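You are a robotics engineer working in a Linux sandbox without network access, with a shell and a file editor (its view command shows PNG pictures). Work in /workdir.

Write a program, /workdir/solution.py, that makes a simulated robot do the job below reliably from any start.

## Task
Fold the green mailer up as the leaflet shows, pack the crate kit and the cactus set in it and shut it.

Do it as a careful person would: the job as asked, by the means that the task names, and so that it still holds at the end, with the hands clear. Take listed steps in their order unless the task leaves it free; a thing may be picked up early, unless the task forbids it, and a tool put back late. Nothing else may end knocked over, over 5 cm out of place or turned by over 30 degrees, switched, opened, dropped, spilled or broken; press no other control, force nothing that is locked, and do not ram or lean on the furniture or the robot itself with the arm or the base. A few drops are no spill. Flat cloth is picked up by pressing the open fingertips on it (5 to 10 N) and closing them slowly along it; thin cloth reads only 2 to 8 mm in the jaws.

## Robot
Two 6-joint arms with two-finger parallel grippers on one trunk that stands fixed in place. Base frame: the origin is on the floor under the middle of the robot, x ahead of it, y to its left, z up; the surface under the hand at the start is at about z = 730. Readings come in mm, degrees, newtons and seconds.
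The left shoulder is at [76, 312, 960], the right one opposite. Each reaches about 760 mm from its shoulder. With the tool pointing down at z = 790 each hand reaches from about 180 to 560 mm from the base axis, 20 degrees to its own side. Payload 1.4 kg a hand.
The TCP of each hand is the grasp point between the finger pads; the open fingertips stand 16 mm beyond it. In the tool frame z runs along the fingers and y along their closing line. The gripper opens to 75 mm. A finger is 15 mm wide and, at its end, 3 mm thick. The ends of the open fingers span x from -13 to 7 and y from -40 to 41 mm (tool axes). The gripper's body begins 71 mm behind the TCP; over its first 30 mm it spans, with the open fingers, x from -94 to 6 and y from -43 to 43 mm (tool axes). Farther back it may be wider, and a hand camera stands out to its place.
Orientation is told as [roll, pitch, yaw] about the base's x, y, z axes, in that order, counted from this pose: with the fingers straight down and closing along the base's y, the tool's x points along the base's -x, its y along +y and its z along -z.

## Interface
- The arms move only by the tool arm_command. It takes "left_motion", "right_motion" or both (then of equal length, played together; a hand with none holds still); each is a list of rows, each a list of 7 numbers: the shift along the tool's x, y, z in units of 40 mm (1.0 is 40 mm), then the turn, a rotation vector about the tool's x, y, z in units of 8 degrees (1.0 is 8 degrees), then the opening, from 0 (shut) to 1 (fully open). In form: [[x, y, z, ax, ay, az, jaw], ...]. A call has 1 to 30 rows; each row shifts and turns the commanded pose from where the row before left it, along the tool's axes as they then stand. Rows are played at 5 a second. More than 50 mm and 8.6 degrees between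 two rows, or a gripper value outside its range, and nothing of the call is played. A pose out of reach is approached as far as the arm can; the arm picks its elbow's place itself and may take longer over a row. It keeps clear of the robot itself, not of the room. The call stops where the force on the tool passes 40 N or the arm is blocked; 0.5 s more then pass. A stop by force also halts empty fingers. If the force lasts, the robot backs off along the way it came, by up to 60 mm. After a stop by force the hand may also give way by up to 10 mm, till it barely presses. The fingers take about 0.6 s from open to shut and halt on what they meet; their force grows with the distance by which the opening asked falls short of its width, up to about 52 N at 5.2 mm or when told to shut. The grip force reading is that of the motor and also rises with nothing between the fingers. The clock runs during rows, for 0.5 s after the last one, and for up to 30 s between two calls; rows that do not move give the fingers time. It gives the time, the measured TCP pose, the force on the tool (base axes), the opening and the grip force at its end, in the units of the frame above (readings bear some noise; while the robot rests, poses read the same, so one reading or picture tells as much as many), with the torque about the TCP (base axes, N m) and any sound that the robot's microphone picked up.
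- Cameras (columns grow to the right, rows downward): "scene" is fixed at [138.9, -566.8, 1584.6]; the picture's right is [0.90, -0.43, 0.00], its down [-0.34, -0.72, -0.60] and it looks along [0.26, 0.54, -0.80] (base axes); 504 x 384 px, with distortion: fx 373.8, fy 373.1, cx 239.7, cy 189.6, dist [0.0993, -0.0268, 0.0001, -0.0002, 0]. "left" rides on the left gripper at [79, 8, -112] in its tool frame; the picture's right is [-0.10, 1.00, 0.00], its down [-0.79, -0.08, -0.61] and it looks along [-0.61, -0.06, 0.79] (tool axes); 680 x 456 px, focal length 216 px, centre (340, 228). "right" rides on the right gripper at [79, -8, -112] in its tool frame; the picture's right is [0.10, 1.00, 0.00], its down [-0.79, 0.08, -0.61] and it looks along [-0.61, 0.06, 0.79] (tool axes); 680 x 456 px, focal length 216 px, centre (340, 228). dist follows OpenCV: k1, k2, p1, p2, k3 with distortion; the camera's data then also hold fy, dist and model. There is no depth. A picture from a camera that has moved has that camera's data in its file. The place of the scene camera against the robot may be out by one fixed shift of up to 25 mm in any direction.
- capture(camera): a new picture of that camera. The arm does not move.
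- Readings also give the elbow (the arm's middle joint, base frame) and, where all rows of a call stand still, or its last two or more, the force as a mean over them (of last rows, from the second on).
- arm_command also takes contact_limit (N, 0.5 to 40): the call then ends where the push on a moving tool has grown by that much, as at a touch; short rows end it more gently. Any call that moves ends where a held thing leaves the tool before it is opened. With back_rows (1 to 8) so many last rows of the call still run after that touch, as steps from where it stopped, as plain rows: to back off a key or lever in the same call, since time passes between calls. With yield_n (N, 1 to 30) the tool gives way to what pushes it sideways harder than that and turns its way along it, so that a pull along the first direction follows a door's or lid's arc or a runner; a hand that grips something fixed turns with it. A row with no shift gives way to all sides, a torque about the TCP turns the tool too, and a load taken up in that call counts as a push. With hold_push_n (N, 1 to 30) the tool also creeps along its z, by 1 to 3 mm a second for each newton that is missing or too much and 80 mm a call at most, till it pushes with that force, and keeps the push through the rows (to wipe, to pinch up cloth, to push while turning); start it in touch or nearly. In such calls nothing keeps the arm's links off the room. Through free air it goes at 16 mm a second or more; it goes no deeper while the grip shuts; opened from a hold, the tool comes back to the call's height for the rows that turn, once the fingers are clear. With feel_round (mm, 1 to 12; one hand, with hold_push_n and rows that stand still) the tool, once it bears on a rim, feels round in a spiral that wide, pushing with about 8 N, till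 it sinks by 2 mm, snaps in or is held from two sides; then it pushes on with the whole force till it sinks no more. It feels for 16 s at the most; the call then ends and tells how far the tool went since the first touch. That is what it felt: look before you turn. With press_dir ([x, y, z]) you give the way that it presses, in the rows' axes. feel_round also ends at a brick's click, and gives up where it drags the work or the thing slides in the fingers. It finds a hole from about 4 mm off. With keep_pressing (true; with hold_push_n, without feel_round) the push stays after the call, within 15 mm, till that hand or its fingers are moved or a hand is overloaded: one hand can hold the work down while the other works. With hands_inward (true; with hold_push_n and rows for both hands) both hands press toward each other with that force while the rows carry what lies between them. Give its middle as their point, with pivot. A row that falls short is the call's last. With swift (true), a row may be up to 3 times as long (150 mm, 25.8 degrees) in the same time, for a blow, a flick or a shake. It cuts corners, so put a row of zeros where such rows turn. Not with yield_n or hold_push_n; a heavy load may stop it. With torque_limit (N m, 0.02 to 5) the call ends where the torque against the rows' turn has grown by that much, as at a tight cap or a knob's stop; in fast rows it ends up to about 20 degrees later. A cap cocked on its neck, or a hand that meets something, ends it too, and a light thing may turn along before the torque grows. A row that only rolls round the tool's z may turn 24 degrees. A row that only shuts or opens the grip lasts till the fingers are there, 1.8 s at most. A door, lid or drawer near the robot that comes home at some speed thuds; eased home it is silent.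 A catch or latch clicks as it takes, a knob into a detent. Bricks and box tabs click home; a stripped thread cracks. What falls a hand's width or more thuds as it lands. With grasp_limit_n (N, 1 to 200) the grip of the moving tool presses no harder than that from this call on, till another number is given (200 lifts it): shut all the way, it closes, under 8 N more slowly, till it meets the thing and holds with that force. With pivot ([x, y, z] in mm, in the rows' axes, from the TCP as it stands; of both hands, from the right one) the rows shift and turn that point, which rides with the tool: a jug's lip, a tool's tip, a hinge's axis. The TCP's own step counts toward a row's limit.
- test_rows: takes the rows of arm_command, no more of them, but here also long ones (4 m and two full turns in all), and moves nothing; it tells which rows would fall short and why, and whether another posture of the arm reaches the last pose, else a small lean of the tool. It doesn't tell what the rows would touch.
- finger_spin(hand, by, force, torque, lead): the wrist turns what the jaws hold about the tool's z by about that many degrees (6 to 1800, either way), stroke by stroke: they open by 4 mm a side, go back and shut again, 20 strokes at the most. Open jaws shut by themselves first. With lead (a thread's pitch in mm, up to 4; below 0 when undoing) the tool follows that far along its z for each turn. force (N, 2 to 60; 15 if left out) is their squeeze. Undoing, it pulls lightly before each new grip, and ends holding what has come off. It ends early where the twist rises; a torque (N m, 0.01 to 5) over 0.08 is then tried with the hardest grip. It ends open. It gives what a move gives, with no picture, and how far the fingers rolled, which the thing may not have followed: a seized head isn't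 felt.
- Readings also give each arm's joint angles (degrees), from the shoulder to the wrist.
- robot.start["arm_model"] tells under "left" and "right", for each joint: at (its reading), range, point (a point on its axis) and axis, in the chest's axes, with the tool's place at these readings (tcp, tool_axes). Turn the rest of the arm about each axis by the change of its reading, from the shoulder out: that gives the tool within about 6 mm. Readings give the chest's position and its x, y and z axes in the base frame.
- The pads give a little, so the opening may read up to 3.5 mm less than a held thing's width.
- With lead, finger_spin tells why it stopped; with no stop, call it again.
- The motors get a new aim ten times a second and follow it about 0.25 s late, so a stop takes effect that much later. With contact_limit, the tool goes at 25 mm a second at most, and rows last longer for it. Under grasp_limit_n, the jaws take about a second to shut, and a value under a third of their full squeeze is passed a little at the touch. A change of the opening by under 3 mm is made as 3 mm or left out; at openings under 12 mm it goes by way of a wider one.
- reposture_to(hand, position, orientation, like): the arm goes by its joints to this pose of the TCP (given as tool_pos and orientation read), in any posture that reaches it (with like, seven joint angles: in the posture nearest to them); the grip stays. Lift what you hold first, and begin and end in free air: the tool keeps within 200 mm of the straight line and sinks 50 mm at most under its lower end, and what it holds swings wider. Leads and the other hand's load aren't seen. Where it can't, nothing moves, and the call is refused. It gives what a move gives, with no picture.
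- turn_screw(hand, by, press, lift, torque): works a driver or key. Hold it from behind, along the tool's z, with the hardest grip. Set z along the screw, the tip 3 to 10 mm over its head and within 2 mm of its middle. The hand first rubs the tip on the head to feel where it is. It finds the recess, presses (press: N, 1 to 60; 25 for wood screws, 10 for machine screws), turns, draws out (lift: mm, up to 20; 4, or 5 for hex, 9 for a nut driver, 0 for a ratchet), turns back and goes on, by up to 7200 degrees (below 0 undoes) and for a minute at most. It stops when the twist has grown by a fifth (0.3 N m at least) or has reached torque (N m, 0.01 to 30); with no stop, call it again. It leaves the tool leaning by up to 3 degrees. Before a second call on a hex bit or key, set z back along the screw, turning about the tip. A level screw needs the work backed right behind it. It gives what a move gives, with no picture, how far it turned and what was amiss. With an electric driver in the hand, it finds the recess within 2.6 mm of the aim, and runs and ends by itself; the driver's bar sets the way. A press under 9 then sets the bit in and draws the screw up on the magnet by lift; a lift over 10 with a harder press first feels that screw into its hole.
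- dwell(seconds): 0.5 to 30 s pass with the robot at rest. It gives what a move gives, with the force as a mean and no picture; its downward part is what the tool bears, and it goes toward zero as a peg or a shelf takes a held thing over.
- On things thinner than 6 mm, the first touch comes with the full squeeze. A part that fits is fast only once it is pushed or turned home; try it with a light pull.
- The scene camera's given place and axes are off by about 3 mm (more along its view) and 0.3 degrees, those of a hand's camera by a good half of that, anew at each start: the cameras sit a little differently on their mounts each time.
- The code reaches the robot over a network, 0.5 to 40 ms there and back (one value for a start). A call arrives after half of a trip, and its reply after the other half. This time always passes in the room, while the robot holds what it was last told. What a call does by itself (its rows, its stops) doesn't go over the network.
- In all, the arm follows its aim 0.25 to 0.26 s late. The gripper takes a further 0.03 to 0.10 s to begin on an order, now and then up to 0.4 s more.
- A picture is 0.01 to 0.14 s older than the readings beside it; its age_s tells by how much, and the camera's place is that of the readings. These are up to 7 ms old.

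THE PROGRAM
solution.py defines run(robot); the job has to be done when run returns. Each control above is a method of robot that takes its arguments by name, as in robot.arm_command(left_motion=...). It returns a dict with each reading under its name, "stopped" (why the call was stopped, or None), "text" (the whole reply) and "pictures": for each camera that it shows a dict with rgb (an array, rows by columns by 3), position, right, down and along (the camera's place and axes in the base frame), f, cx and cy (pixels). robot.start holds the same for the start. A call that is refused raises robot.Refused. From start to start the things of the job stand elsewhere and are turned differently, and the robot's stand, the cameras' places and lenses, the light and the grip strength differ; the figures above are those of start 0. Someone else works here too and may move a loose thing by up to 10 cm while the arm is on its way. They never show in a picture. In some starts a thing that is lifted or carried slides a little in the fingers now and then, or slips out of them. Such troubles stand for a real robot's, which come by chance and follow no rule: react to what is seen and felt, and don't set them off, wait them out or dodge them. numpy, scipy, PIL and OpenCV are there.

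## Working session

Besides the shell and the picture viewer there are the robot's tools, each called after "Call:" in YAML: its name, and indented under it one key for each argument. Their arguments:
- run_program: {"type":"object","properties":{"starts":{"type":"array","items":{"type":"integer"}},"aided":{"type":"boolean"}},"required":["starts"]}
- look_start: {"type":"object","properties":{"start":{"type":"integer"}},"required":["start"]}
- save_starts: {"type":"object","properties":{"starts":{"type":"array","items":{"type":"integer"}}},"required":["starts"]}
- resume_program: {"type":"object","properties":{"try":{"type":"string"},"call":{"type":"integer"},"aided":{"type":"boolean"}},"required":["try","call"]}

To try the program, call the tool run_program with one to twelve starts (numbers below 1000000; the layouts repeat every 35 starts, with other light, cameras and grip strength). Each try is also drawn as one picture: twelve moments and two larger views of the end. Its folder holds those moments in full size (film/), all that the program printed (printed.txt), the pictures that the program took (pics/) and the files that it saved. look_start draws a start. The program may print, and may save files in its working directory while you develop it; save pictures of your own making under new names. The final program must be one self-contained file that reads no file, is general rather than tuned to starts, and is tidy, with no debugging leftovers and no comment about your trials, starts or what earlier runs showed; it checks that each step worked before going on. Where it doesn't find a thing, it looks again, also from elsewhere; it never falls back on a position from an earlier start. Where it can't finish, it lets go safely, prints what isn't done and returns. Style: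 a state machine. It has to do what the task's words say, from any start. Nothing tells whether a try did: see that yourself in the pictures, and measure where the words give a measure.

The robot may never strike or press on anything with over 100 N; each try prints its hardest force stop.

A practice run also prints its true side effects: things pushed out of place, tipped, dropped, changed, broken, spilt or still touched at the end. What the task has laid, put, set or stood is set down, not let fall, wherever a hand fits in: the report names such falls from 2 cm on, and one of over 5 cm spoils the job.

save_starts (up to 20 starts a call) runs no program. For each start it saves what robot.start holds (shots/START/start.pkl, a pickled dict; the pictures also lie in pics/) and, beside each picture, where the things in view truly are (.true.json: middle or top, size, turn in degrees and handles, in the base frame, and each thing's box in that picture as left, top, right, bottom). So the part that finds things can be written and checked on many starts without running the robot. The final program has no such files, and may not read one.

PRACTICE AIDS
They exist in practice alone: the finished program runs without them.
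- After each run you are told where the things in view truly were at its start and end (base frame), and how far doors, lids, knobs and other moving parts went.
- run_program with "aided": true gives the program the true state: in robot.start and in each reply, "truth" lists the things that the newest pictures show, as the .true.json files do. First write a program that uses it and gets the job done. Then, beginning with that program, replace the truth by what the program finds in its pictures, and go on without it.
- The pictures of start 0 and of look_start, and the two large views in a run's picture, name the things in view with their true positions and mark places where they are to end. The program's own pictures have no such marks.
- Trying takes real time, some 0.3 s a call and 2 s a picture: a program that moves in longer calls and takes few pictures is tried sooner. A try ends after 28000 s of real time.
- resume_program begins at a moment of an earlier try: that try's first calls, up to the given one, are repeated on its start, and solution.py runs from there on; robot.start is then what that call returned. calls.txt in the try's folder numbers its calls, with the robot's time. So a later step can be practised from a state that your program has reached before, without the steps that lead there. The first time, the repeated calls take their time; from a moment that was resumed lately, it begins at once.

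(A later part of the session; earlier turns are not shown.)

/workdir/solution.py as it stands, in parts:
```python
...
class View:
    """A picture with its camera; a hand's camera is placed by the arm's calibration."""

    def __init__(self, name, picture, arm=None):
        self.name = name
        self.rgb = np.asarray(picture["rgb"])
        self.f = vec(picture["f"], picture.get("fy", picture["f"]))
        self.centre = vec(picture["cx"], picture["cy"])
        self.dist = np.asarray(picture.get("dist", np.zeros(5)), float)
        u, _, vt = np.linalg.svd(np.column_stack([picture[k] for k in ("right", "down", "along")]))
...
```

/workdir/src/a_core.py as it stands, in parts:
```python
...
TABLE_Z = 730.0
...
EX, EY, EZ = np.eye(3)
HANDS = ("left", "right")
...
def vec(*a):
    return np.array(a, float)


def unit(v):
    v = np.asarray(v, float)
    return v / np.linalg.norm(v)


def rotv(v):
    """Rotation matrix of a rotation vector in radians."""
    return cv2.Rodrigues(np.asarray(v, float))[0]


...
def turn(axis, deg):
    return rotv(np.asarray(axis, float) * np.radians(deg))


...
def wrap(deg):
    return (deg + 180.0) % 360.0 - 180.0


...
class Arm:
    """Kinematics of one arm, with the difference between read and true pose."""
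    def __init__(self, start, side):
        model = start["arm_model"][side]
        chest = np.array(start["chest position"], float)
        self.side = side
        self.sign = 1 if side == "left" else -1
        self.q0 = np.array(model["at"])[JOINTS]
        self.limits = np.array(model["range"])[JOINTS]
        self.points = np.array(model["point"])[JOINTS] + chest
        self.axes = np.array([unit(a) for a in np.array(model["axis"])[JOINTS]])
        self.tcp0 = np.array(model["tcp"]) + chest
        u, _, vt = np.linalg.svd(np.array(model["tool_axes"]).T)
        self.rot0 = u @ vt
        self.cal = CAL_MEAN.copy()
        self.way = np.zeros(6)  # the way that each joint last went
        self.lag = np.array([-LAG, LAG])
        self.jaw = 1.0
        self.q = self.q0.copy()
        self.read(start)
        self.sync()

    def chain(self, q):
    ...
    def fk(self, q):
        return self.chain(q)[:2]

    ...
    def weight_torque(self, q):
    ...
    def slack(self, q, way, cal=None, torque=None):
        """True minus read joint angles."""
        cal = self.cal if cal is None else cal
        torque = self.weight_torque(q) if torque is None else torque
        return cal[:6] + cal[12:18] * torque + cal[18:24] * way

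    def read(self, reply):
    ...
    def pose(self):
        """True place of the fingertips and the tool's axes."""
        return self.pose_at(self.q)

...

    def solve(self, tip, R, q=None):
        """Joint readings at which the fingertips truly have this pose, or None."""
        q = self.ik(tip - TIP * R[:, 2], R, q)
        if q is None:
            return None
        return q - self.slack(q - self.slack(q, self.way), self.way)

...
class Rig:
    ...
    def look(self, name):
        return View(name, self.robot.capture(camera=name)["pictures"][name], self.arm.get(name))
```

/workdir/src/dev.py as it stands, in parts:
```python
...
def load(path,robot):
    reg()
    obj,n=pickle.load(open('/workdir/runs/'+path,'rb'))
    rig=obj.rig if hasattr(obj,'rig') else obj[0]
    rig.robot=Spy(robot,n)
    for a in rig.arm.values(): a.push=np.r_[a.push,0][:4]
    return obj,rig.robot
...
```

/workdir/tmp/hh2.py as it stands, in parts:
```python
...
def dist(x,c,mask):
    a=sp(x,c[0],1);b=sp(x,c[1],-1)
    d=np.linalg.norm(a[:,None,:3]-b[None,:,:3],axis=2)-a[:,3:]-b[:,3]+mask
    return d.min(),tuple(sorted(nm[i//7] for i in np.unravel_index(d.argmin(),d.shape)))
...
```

```bash
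cd /workdir
cp src/b_view.py src/b_view_old.py
cat > src/b_view.py <<'EOF'


# ---------------------------------------------------------------- pictures
class View:
    """A picture with its camera; a hand's camera is placed by the arm's calibration."""

    def __init__(self, name, picture, arms):
        self.name = name
        self.rgb = np.asarray(picture["rgb"])
        self.f = vec(picture["f"], picture.get("fy", picture["f"]))
        self.centre = vec(picture["cx"], picture["cy"])
        self.dist = np.asarray(picture.get("dist", np.zeros(5)), float)
        u, _, vt = np.linalg.svd(np.column_stack([picture[k] for k in ("right", "down", "along")]))
        self.R, self.p = u @ vt, np.array(picture["position"], float)
        self.arm = arm = arms.get(name)
        if arm is not None:
            tcp, tool = arm.read_pose
            self.mount = tool.T @ self.R, tool.T @ (self.p - tcp)
            self.q, self.way = arm.q.copy(), arm.way.copy()
            self.torque = arm.weight_torque(self.q)
            self.R, self.p = self.placed(arm.cal)
        self.free = self.unhidden(arms)
        f = self.rgb.astype(np.float32)
        self.green = cv2.GaussianBlur((f[..., 1] - f[..., 0]) / (f.sum(-1) + 20), (0, 0), 0.7)
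        self.mix = f[..., 1] - 0.85 * f[..., 0]

    def placed(self, cal):
        tcp, tool = self.arm.fk(self.q + self.arm.slack(self.q, self.way, cal, self.torque))
        return tool @ rotv(np.radians(cal[9:12])) @ self.mount[0], tcp + tool @ (self.mount[1] + cal[6:9])

    def unhidden(self, arms):
        """1 where the robot itself does not hide the scene."""
        mask = np.ones(self.rgb.shape[:2], np.uint8)
        for arm in arms.values():
            for hull in arm.hulls(whole=arm is not self.arm):
                hull = hull[(hull - self.p) @ self.R[:, 2] > 8]
                if len(hull) > 2:
                    uv = np.clip(self.project(hull), -3000, 3000).astype(np.int32)
                    cv2.fillConvexPoly(mask, cv2.convexHull(uv), 0)
        return cv2.erode(mask, np.ones((7, 7), np.uint8), borderValue=0).astype(np.float32)

    def project(self, points, R=None, p=None):
        c = (points - (self.p if p is None else p)) @ (self.R if R is None else R)
        xy = c[..., :2] / np.maximum(c[..., 2:], 1.0)
        if self.dist.any():
            r2 = np.minimum((xy * xy).sum(-1, keepdims=True), 2.0)
            xy = xy * (1 + self.dist[0] * r2 + self.dist[1] * r2 * r2)
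        return xy * self.f + self.centre

    def rays(self, uv):
        seen = xy = (uv - self.centre) / self.f
        for _ in range(4 * self.dist.any()):
            r2 = np.minimum((xy * xy).sum(-1, keepdims=True), 2.0)
            xy = seen / (1 + self.dist[0] * r2 + self.dist[1] * r2 * r2)
        return np.concatenate([xy, np.ones_like(xy[..., :1])], -1) @ self.R.T

    def on_plane(self, uv, z):
        rays = self.rays(uv)
        return self.p + rays * ((z - self.p[2]) / np.minimum(rays[..., 2:], -1e-3))

    def edges(self, uv, normal, reach):
        """Pixels along each normal to where the green ends, and whether it does."""
        s = np.arange(-reach - 3, reach + 3.01, 0.5)
        line = uv[:, None] + s[None, :, None] * normal[:, None]
        g = sample(self.green, line)
        before, after = g[:, :-12], np.minimum.reduce([g[:, k:len(s) - 12 + k] for k in (8, 10, 12)])
        valid = (before > GREEN) & (after < 0.45 * before) & (sample(self.free, line)[:, 6:-6] > 0.99)
        score = valid * (g[:, 4:-8] - g[:, 8:-4]) * (1 - 0.4 * np.abs(s[6:-6]) / reach)
        k, rows = score.argmax(1), np.arange(len(uv))[:, None]
        window = sample(self.mix, line)[rows, k[:, None] + np.arange(13)]
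        window[:, 6:] = np.minimum.accumulate(window[:, 6:], axis=1)
        share = (window - window[:, -1:]) / np.maximum(window[:, :1] - window[:, -1:], 1e-3)
        return s[k] + 0.5 * (np.clip(share, 0, 1).sum(1) - 0.5), score.max(1) > 0.02


GREEN = 0.05  # the least green index of the card


def sample(image, uv):
    flat = np.clip(uv, -9, 9999).astype(np.float32).reshape(-1, 2)
    rows = np.pad(flat, ((0, -len(flat) % 1000 or 1000), (0, 0))).reshape(-1, 1000, 2)
    return cv2.remap(image, rows, None, cv2.INTER_LINEAR).ravel()[:len(flat)].reshape(uv.shape[:-1])
EOF
cat > src/c_model.py <<'EOF'


# ---------------------------------------------------------------- the mailer
# Box axes: u along the long side, v toward the lid, w up; the origin lies under the middle of the base.
CARD = 3.0
HALF_U, HALF_V = 83.2, 48.6  # the base's creases
EAR_U, WING_U = 80.0, 72.0
TOP_U, INNER_U, END_U = 141.3, 148.1, 204.5
FRONT_V, LID_V, TUCK_V, TIP_V = 106.0, 106.7, 200.3, 252.4
SIGN = {"left": -1, "right": 1}
OTHER = {"left": "right", "right": "left"}


def mirrored(half, flip):
    return half + [(u * flip[0], v * flip[1]) for u, v in half[::-1]]


def cut_pattern():
    """Each panel's parent, the way it lies from its crease, the crease's distance, and its outline."""
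    tuck = [(67.5, TUCK_V), (67.5, 232.4), (64.8, 242.4), (57.5, 249.7), (47.5, TIP_V)]
    ear = [(EAR_U, 51.5), (120.5, 51.5), (124.8, 55.5), (124.8, 88), (99.5, 103), (EAR_U, 104)]
    wing = [(WING_U, 108.7), (82, 111), (92, 116.4), (100, 122.7), (109.5, 133), (121.2, 149), (121.2, 176.7),
            (WING_U, 194)]
    panels = {
        "base": (None, (0, 0), 0, mirrored([(HALF_U, -HALF_V), (HALF_U, HALF_V)], (-1, 1))),
        "front": ("base", (0, -1), HALF_V, mirrored([(EAR_U, -HALF_V), (EAR_U, -FRONT_V)], (-1, 1))),
        "back": ("base", (0, 1), HALF_V, mirrored([(EAR_U, HALF_V), (EAR_U, LID_V)], (-1, 1))),
        "lid": ("back", (0, 1), LID_V, mirrored([(WING_U, LID_V), (WING_U, TUCK_V)], (-1, 1))),
        "tuck": ("lid", (0, 1), TUCK_V, mirrored(tuck, (-1, 1))),
    }
    for side, s in SIGN.items():
        for name, parent, crease, outline in (
                ("front ear", "front", EAR_U, [(u, -v) for u, v in ear]),
                ("back ear", "back", EAR_U, ear),
                ("wing", "lid", WING_U, wing),
                ("outer", "base", HALF_U, mirrored([(HALF_U, 49.8), (TOP_U, 49.8)], (1, -1))),
                ("top", side + " outer", TOP_U, mirrored([(TOP_U, 45.9), (INNER_U, 45.5)], (1, -1))),
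                ("inner", side + " top", INNER_U, mirrored([(INNER_U, 45.5), (END_U, 42.6)], (1, -1)))):
            panels[side + " " + name] = (parent, (s, 0), crease, [(s * u, v) for u, v in outline])
    return panels


class Panel:
    """One flat piece of the blank, in the axes of the unfolded blank."""

    def __init__(self, name, parent, way, crease, outline):
        self.name, self.parent = name, parent
        self.way = vec(*way, 0)
        self.hinge, self.axis = self.way * crease + EZ * CARD / 2, np.cross(self.way, EZ)
        self.corners = np.array(outline, float)
        self.sides = np.roll(self.corners, -1, 0) - self.corners
        self.normals = np.array([unit([d[1], -d[0]]) for d in self.sides])
        self.normals *= np.sign(self.normals[0] @ (self.corners[0] - self.corners.mean(0)))
        self.offsets = (self.normals * self.corners).sum(1)

    def holds(self, uv):
        return (uv @ self.normals.T < self.offsets).all(-1)

    def rim(self, panels):
        """Points along the outline, their outward normals, and whether the card is cut there."""
        rows = []
        for a, d, n in zip(self.corners, self.sides, self.normals):
            count = max(1, int(np.linalg.norm(d) / 4))
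            rows += [[*(a + d * (k + 0.5) / count), 0, *n, 0] for k in range(count)]
        points, normals = np.array(rows)[:, :3], np.array(rows)[:, 3:]
        cut = ~np.any([p.holds((points + 0.8 * normals)[:, :2]) for p in panels], axis=0)
        plain = ~cut | (np.abs(points[:, :2]).min(1) > 12)  # all but the thumb notch and the tabs
        return points[plain], normals[plain], cut[plain]


PANELS = {name: Panel(name, *data) for name, data in cut_pattern().items()}
RIMS = {name: panel.rim(PANELS.values()) for name, panel in PANELS.items()}


def lineage(name):
    return [name] + lineage(PANELS[name].parent) if PANELS[name].parent else []


class Mailer:
    """Where the mailer lies and how far each crease is folded."""

    def __init__(self, place, angles=None):
        self.place = np.array(place, float)
        self.angle = dict(angles or {name: 0.0 for name in PANELS})

    @property
    def R(self):
        return turn(EZ, self.place[2])

    def at(self, *uvw):
        return vec(*self.place[:2], TABLE_Z) + self.R @ vec(*uvw)

    def toward(self, *uvw):
        return self.R @ vec(*uvw)

    def local(self, point):
        return (point - self.at(0, 0, 0)) @ self.R

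    def frames(self):
        out = {"base": (self.R, self.at(0, 0, 0))}
        for name, panel in PANELS.items():
            if panel.parent:
                R, p = out[panel.parent]
                fold = turn(panel.axis, self.angle[name])
                out[name] = R @ fold, p + R @ (panel.hinge - fold @ panel.hinge)
        return out

    def depth(self, frames, origin, rays, levels):
        """How far along each ray the first panel is met."""
        nearest = np.full(len(rays), np.inf)
        for name, (R, p) in frames.items():
            o, d = (origin - p) @ R, rays @ R
            for w in levels:
                t = (w - o[2]) / (d[:, 2] + 1e-12)
                met = (t > 0) & (t < nearest) & PANELS[name].holds(o[:2] + t[:, None] * d[:, :2])
                nearest[met] = t[met]
        return nearest

    def outline(self, view, names=PANELS):
        """The rim points where green should end in this picture: panel, point, pixel, normal."""
        frames, parts = self.frames(), []
        for name in names:
            (R, p), (points, normals, cut) = frames[name], RIMS[name]
            face = CARD if (view.p - p) @ R[:, 2] > CARD / 2 else 0.0
            near, far = ((points + EZ * w) @ R.T + p for w in (face, CARD - face))
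            parts.append((np.full(len(cut), list(PANELS).index(name)), near, far, normals @ R.T,
                          np.cross(normals, EZ) @ R.T, cut))
        owner, near, far, out, along, cut = (np.concatenate(x) for x in zip(*parts))
        uv = view.project(near)
        n = (view.project(near + along) - uv)[:, ::-1] * (1, -1)
        n /= np.linalg.norm(n, axis=1)[:, None] + 1e-9
        n *= np.sign(((view.project(near + out) - uv) * n).sum(1))[:, None]
        band = ((view.project(far) - uv) * n).sum(1)
        thick = ~cut & (band > 0)  # a fold's back is green as well
        near[thick], uv[thick] = far[thick], view.project(far[thick])
        z = (near - view.p) @ view.R[:, 2]
        ok = (z > 20) & (sample(view.free, uv) > 0.99)
        owner, near, uv, n, band, cut, z = (x[ok] for x in (owner, near, uv, n, band, cut, z))
        ok = self.depth(frames, view.p, view.rays(uv), [CARD / 2]) > z - 4
        inside, close, beyond = (np.isfinite(self.depth(frames, view.p, view.rays(uv + k * n), [0.0, CARD]))
                                 for k in (-3.5, 2.0, 4.5))
        ok &= inside & ((cut & (band > 1.6)) | ~(close | beyond))
        return owner[ok], near[ok], uv[ok], n[ok]

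    def matches(self, view, reach, names=PANELS):
        owner, points, uv, n = self.outline(view, names)
        off, found = view.edges(uv, n, reach)
        return owner, points, uv + off[:, None] * n, n, np.where(found, off, np.inf)

    def fit(self, views, loose=(), shift=10.0, reaches=(12, 8, 5, 3, 2)):
        """Moves the place and the `loose` creases onto the pictures' edges; gives the share that fits."""
        loose = list(loose)
        spread = np.r_[shift, shift, shift / 3, [12.0] * len(loose)]
        first = np.r_[self.place, [self.angle[k] for k in loose]]
        moves = np.array([[k in lineage(name) for k in loose] for name in PANELS], bool)
        x = first.copy()
        for reach in reaches:
            frames, rows, errors = self.frames(), [], []
            for view in views:
                owner, points, target, n, off = self.matches(view, reach)
                pulls = [np.tile(EX, (len(n), 1)), np.tile(EY, (len(n), 1)),
                         np.cross(EZ, points - self.at(0, 0, 0)) * np.radians(1)]
                for i, k in enumerate(loose):
                    (R, p), panel = frames[k], PANELS[k]
                    pulls.append(np.cross(R @ panel.axis, points - R @ panel.hinge - p)
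                                 * np.radians(1) * moves[owner, i, None])
                uv = view.project(points)
                rows.append(np.column_stack([((view.project(points + d) - uv) * n).sum(1) for d in pulls]))
                errors.append(off)
            off = np.concatenate(errors)
            jac, err, step = np.vstack(rows)[np.isfinite(off)], off[np.isfinite(off)], np.zeros(len(x))
            for _ in range(6):
                weight = 0.2 / (1 + ((err - jac @ step) / max(0.7, reach / 4)) ** 2)
                normal = jac.T @ (jac * weight[:, None]) + np.diag(spread ** -2.0)
                step = np.linalg.solve(normal, jac.T @ (err * weight) + (first - x) / spread ** 2)
            x = x + step
            self.place = x[:3].copy()
            self.angle.update(zip(loose, x[3:]))
        return (np.abs(err - jac @ step) < 1.5).sum() / max(len(off), 40)

    def scan(self, views, name, low, high):
        """Tries one crease's angles; keeps the best and gives how many rim points speak for it."""
        names = [k for k in PANELS if name in lineage(k)]
        angles, scores = np.arange(low, high + 0.1, 2.0), []
        for angle in angles:
            self.angle[name] = angle
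            off = np.concatenate([self.matches(view, 3, names)[4] for view in views])
            scores.append((1.4 * np.exp(-off ** 2 / 6) - 0.4).sum())
        self.angle[name] = angles[np.argmax(scores)]
        return max(scores)

    def cover(self, views, places):
        """For each place: how well the mailer's shape covers green and leaves the rest free."""
        own = Mailer((0, 0, 0), self.angle).frames()
        grid = np.mgrid[-208:209:13, -104:254:13].reshape(2, -1).T + 0.1
        body = np.vstack([np.pad(grid[PANELS[name].holds(grid)], ((0, 0), (0, 1))) @ R.T + p + R[:, 2] * CARD / 2
                          for name, (R, p) in own.items()])
        c, s = np.cos(np.radians(places[:, 2:])), np.sin(np.radians(places[:, 2:]))
        points = np.stack([places[:, :1] + c * body[:, 0] - s * body[:, 1],
                           places[:, 1:2] + s * body[:, 0] + c * body[:, 1], 0 * c + body[:, 2]], -1)
        return sum(sample(np.clip((view.green - GREEN) * 40, -1, 1) * view.free, view.project(points)).mean(1)
                   for view in views)

    def search(self, views, span, spin):
        """Looks for the mailer within `span` mm and `spin` degrees of its last place."""
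        step = max(span / 12, 4.0)
        while step > 2:
            ks, turns = np.arange(-span, span + 1, step), np.arange(-spin, spin + 0.1, step / 2)
            places = self.place + np.stack(np.meshgrid(ks, ks, turns), -1).reshape(-1, 3)
            scores = np.concatenate([self.cover(views, part) for part in np.array_split(places, len(places) // 2000 + 1)])
            self.place = places[scores.argmax()]
            span, spin, step = step * 1.5, step * 0.75, step / 2.5
        return scores.max()
EOF
python3 - <<'EOF'
s=open('/workdir/src/a_core.py').read()
s=s.replace('''    def solve(self, tip''','''    def hulls(self, whole):
        """Corner points of convex pieces that enclose the hand, or the whole arm."""
        tip, R = self.pose()

        def slab(x0, x1, y0, y1, z):
            return [tip + R @ vec(x, y, -z) for x in (x0, x1) for y in (y0, y1)]

        half = self.gap / 2
        out = [slab(-96, 8, -46, 46, 85) + slab(-96, 8, -46, 46, 120), slab(-80, -8, -36, 36, 120) + slab(-80, -8, -36, 36, 175)]
        for s in (-1, 1):
            knee = slab(-28, 7, s * half, s * (half + 13), 35)
            out += [slab(-8, 7, s * half, s * (half + 4), -1) + knee, knee + slab(-90, 7, s * half * 0.3, s * (half * 0.3 + 34), 85)]
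        if whole:
            out.append(slab(-20, 102, -24, 24, 112) + slab(-20, 102, -24, 24, 160))
            joints = self.chain(self.q + self.cal[:6])[2]
            ball = 55 * np.vstack([np.eye(3), -np.eye(3), np.mgrid[-1:2:2, -1:2:2, -1:2:2].reshape(3, -1).T * 0.58])
            out += [np.vstack([a + ball, b + ball]) for a, b in zip(joints, joints[1:])]
        return [np.array(points) for points in out]

    def solve(self, tip''')
s=s.replace('["pictures"][name], self.arm.get(name))','["pictures"][name], self.arm)')
open('/workdir/src/a_core.py','w').write(s)
EOF
cat > tmp/lib.py <<'EOF'
for f_ in('a_core','b_view','c_model','dev'): exec(open(f'/workdir/src/{f_}.py').read())
import glob
def start(n):
    st=pickle.load(open(f'/workdir/shots/{n}/start.pkl','rb'));arms={s:Arm(st,s) for s in HANDS};tr={}
    for f in glob.glob(f'/workdir/shots/{n}/**/*.true.json',recursive=True):
        d=json.load(open(f));d=d['things'] if isinstance(d,dict) else d
        tr.update({t['name']:t for t in d})
    return st,arms,{k:View(k,p,arms) for k,p in st['pictures'].items()},tr
def draw(v,m=None,reach=3,sc=1):
    im=(255*(v.rgb[...,::-1]/255.)**.7).astype(np.uint8);im[v.free<.5,0]=160
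    im=cv2.resize(im,None,fx=sc,fy=sc)
    if m is not None:
        o,P,t,n,off=m.matches(v,reach)
        for p,e in zip(v.project(P),off): cv2.circle(im,tuple(int(round(x)) for x in (p+.5)*sc-.5),1,(0,255,255) if abs(e)<1.5 else (0,0,255),-1)
    return im if v.name=='scene' else im[::-1,::-1].copy()
def mont(ims,c,name='a'):
    h,w=ims[0].shape[:2];ims=[cv2.resize(i,(w,h),interpolation=cv2.INTER_AREA) for i in ims]
    while len(ims)%c: ims.append(ims[0]*0)
    cv2.imwrite(f'/workdir/tmp/{name}.png',np.vstack([np.hstack(ims[k:k+c]) for k in range(0,len(ims),c)]))
EOF
cat > tmp/t1.py <<'EOF'
exec(open('/workdir/tmp/lib.py').read())
from multiprocessing import Pool
def one(n):
    st,arms,V,tr=start(n);m=Mailer((420,0,0));t=time.time()
    sc=m.search([V['scene']],250,180);t=time.time()-t
    p0=m.place.copy();q=m.fit([V['scene']],reaches=(6,4,3,2))
    g=tr.get('green mailer');e=m.place-vec(*g['centre'][:2],g['yaw']) if g else vec(0,0,0);e[2]=wrap(e[2])
    gr=V['scene'].green
    return f'{n}:{sc:.2f} {q:.2f} {e}',draw(V['scene'],m)
with Pool(8) as P: R=P.map(one,range(35))
print(' | '.join(r[0] for r in R));mont([cv2.resize(r[1],(252,192),interpolation=cv2.INTER_AREA) for r in R[:30]],6)
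EOF
nproc; time python3 tmp/t1.py
```

```text
2
0:0.74 0.98 [ 9.2 20.2  0.2] | 1:0.99 0.98 [-1.7 14.2 -0.3] | 2:0.64 0.95 [12.9  4.7 -0.4] | 3:0.97 1.00 [ 1.1  1.  -0.1] | 4:0.98 1.00 [-2.9 10.7  0.4] | 5:0.95 0.99 [-3.4  2.  -0.4] | 6:0.98 1.00 [7.8 1.3 0.3] | 7:0.91 0.93 [ 6.2 -3.2 -0.3] | 8:0.96 0.99 [10.6 19.4  0.5] | 9:0.87 0.93 [-5.8 -9.7 -0.3] | 10:0.97 0.71 [ 16.6 -46.    0.4] | 11:0.29 1.00 [ 1.8 -0.6  0.4] | 12:0.33 0.98 [-0.1 11.   0.3] | 13:0.96 0.94 [16.5 -6.9 -0.1] | 14:0.40 0.98 [13.8 -8.  -0.7] | 15:0.87 0.86 [ 5.9 20.3 -0.1] | 16:0.50 0.95 [-0.2 -3.5  0.2] | 17:0.94 0.99 [-6.7 -2.8  0.2] | 18:0.97 0.99 [13.9  1.9  0.5] | 19:0.98 0.95 [16.1 -9.7 -0.3] | 20:0.98 0.99 [10.1 -6.9 -0.7] | 21:0.76 1.00 [11.2 -7.7 -0.5] | 22:0.98 0.97 [11.3 -2.7  0.2] | 23:0.97 0.97 [ 5.8 15.3  0.1] | 24:0.98 0.99 [ 7.1 -0.8  0.5] | 25:0.98 0.98 [-9.5 12.8 -0.1] | 26:0.87 0.99 [-2.7  1.1 -0.1] | 27:0.91 0.99 [ 0.8 -1.3 -0.3] | 28:0.39 0.99 [-6.5 -0.9 -0.3] | 29:0.94 1.00 [14.7  5.   0.5] | 30:0.98 0.98 [-5.6  7.2 -0. ] | 31:0.99 0.98 [ -0.1 -13.8  -0.6] | 32:0.98 1.00 [ 4.4 10.2  0.5] | 33:0.99 0.96 [ 13.7 -15.2   0.3] | 34:0.63 0.76 [ 1.9 -8.9  0.7]
real	0m18.496s
user	0m30.644s
sys	0m5.315s
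```

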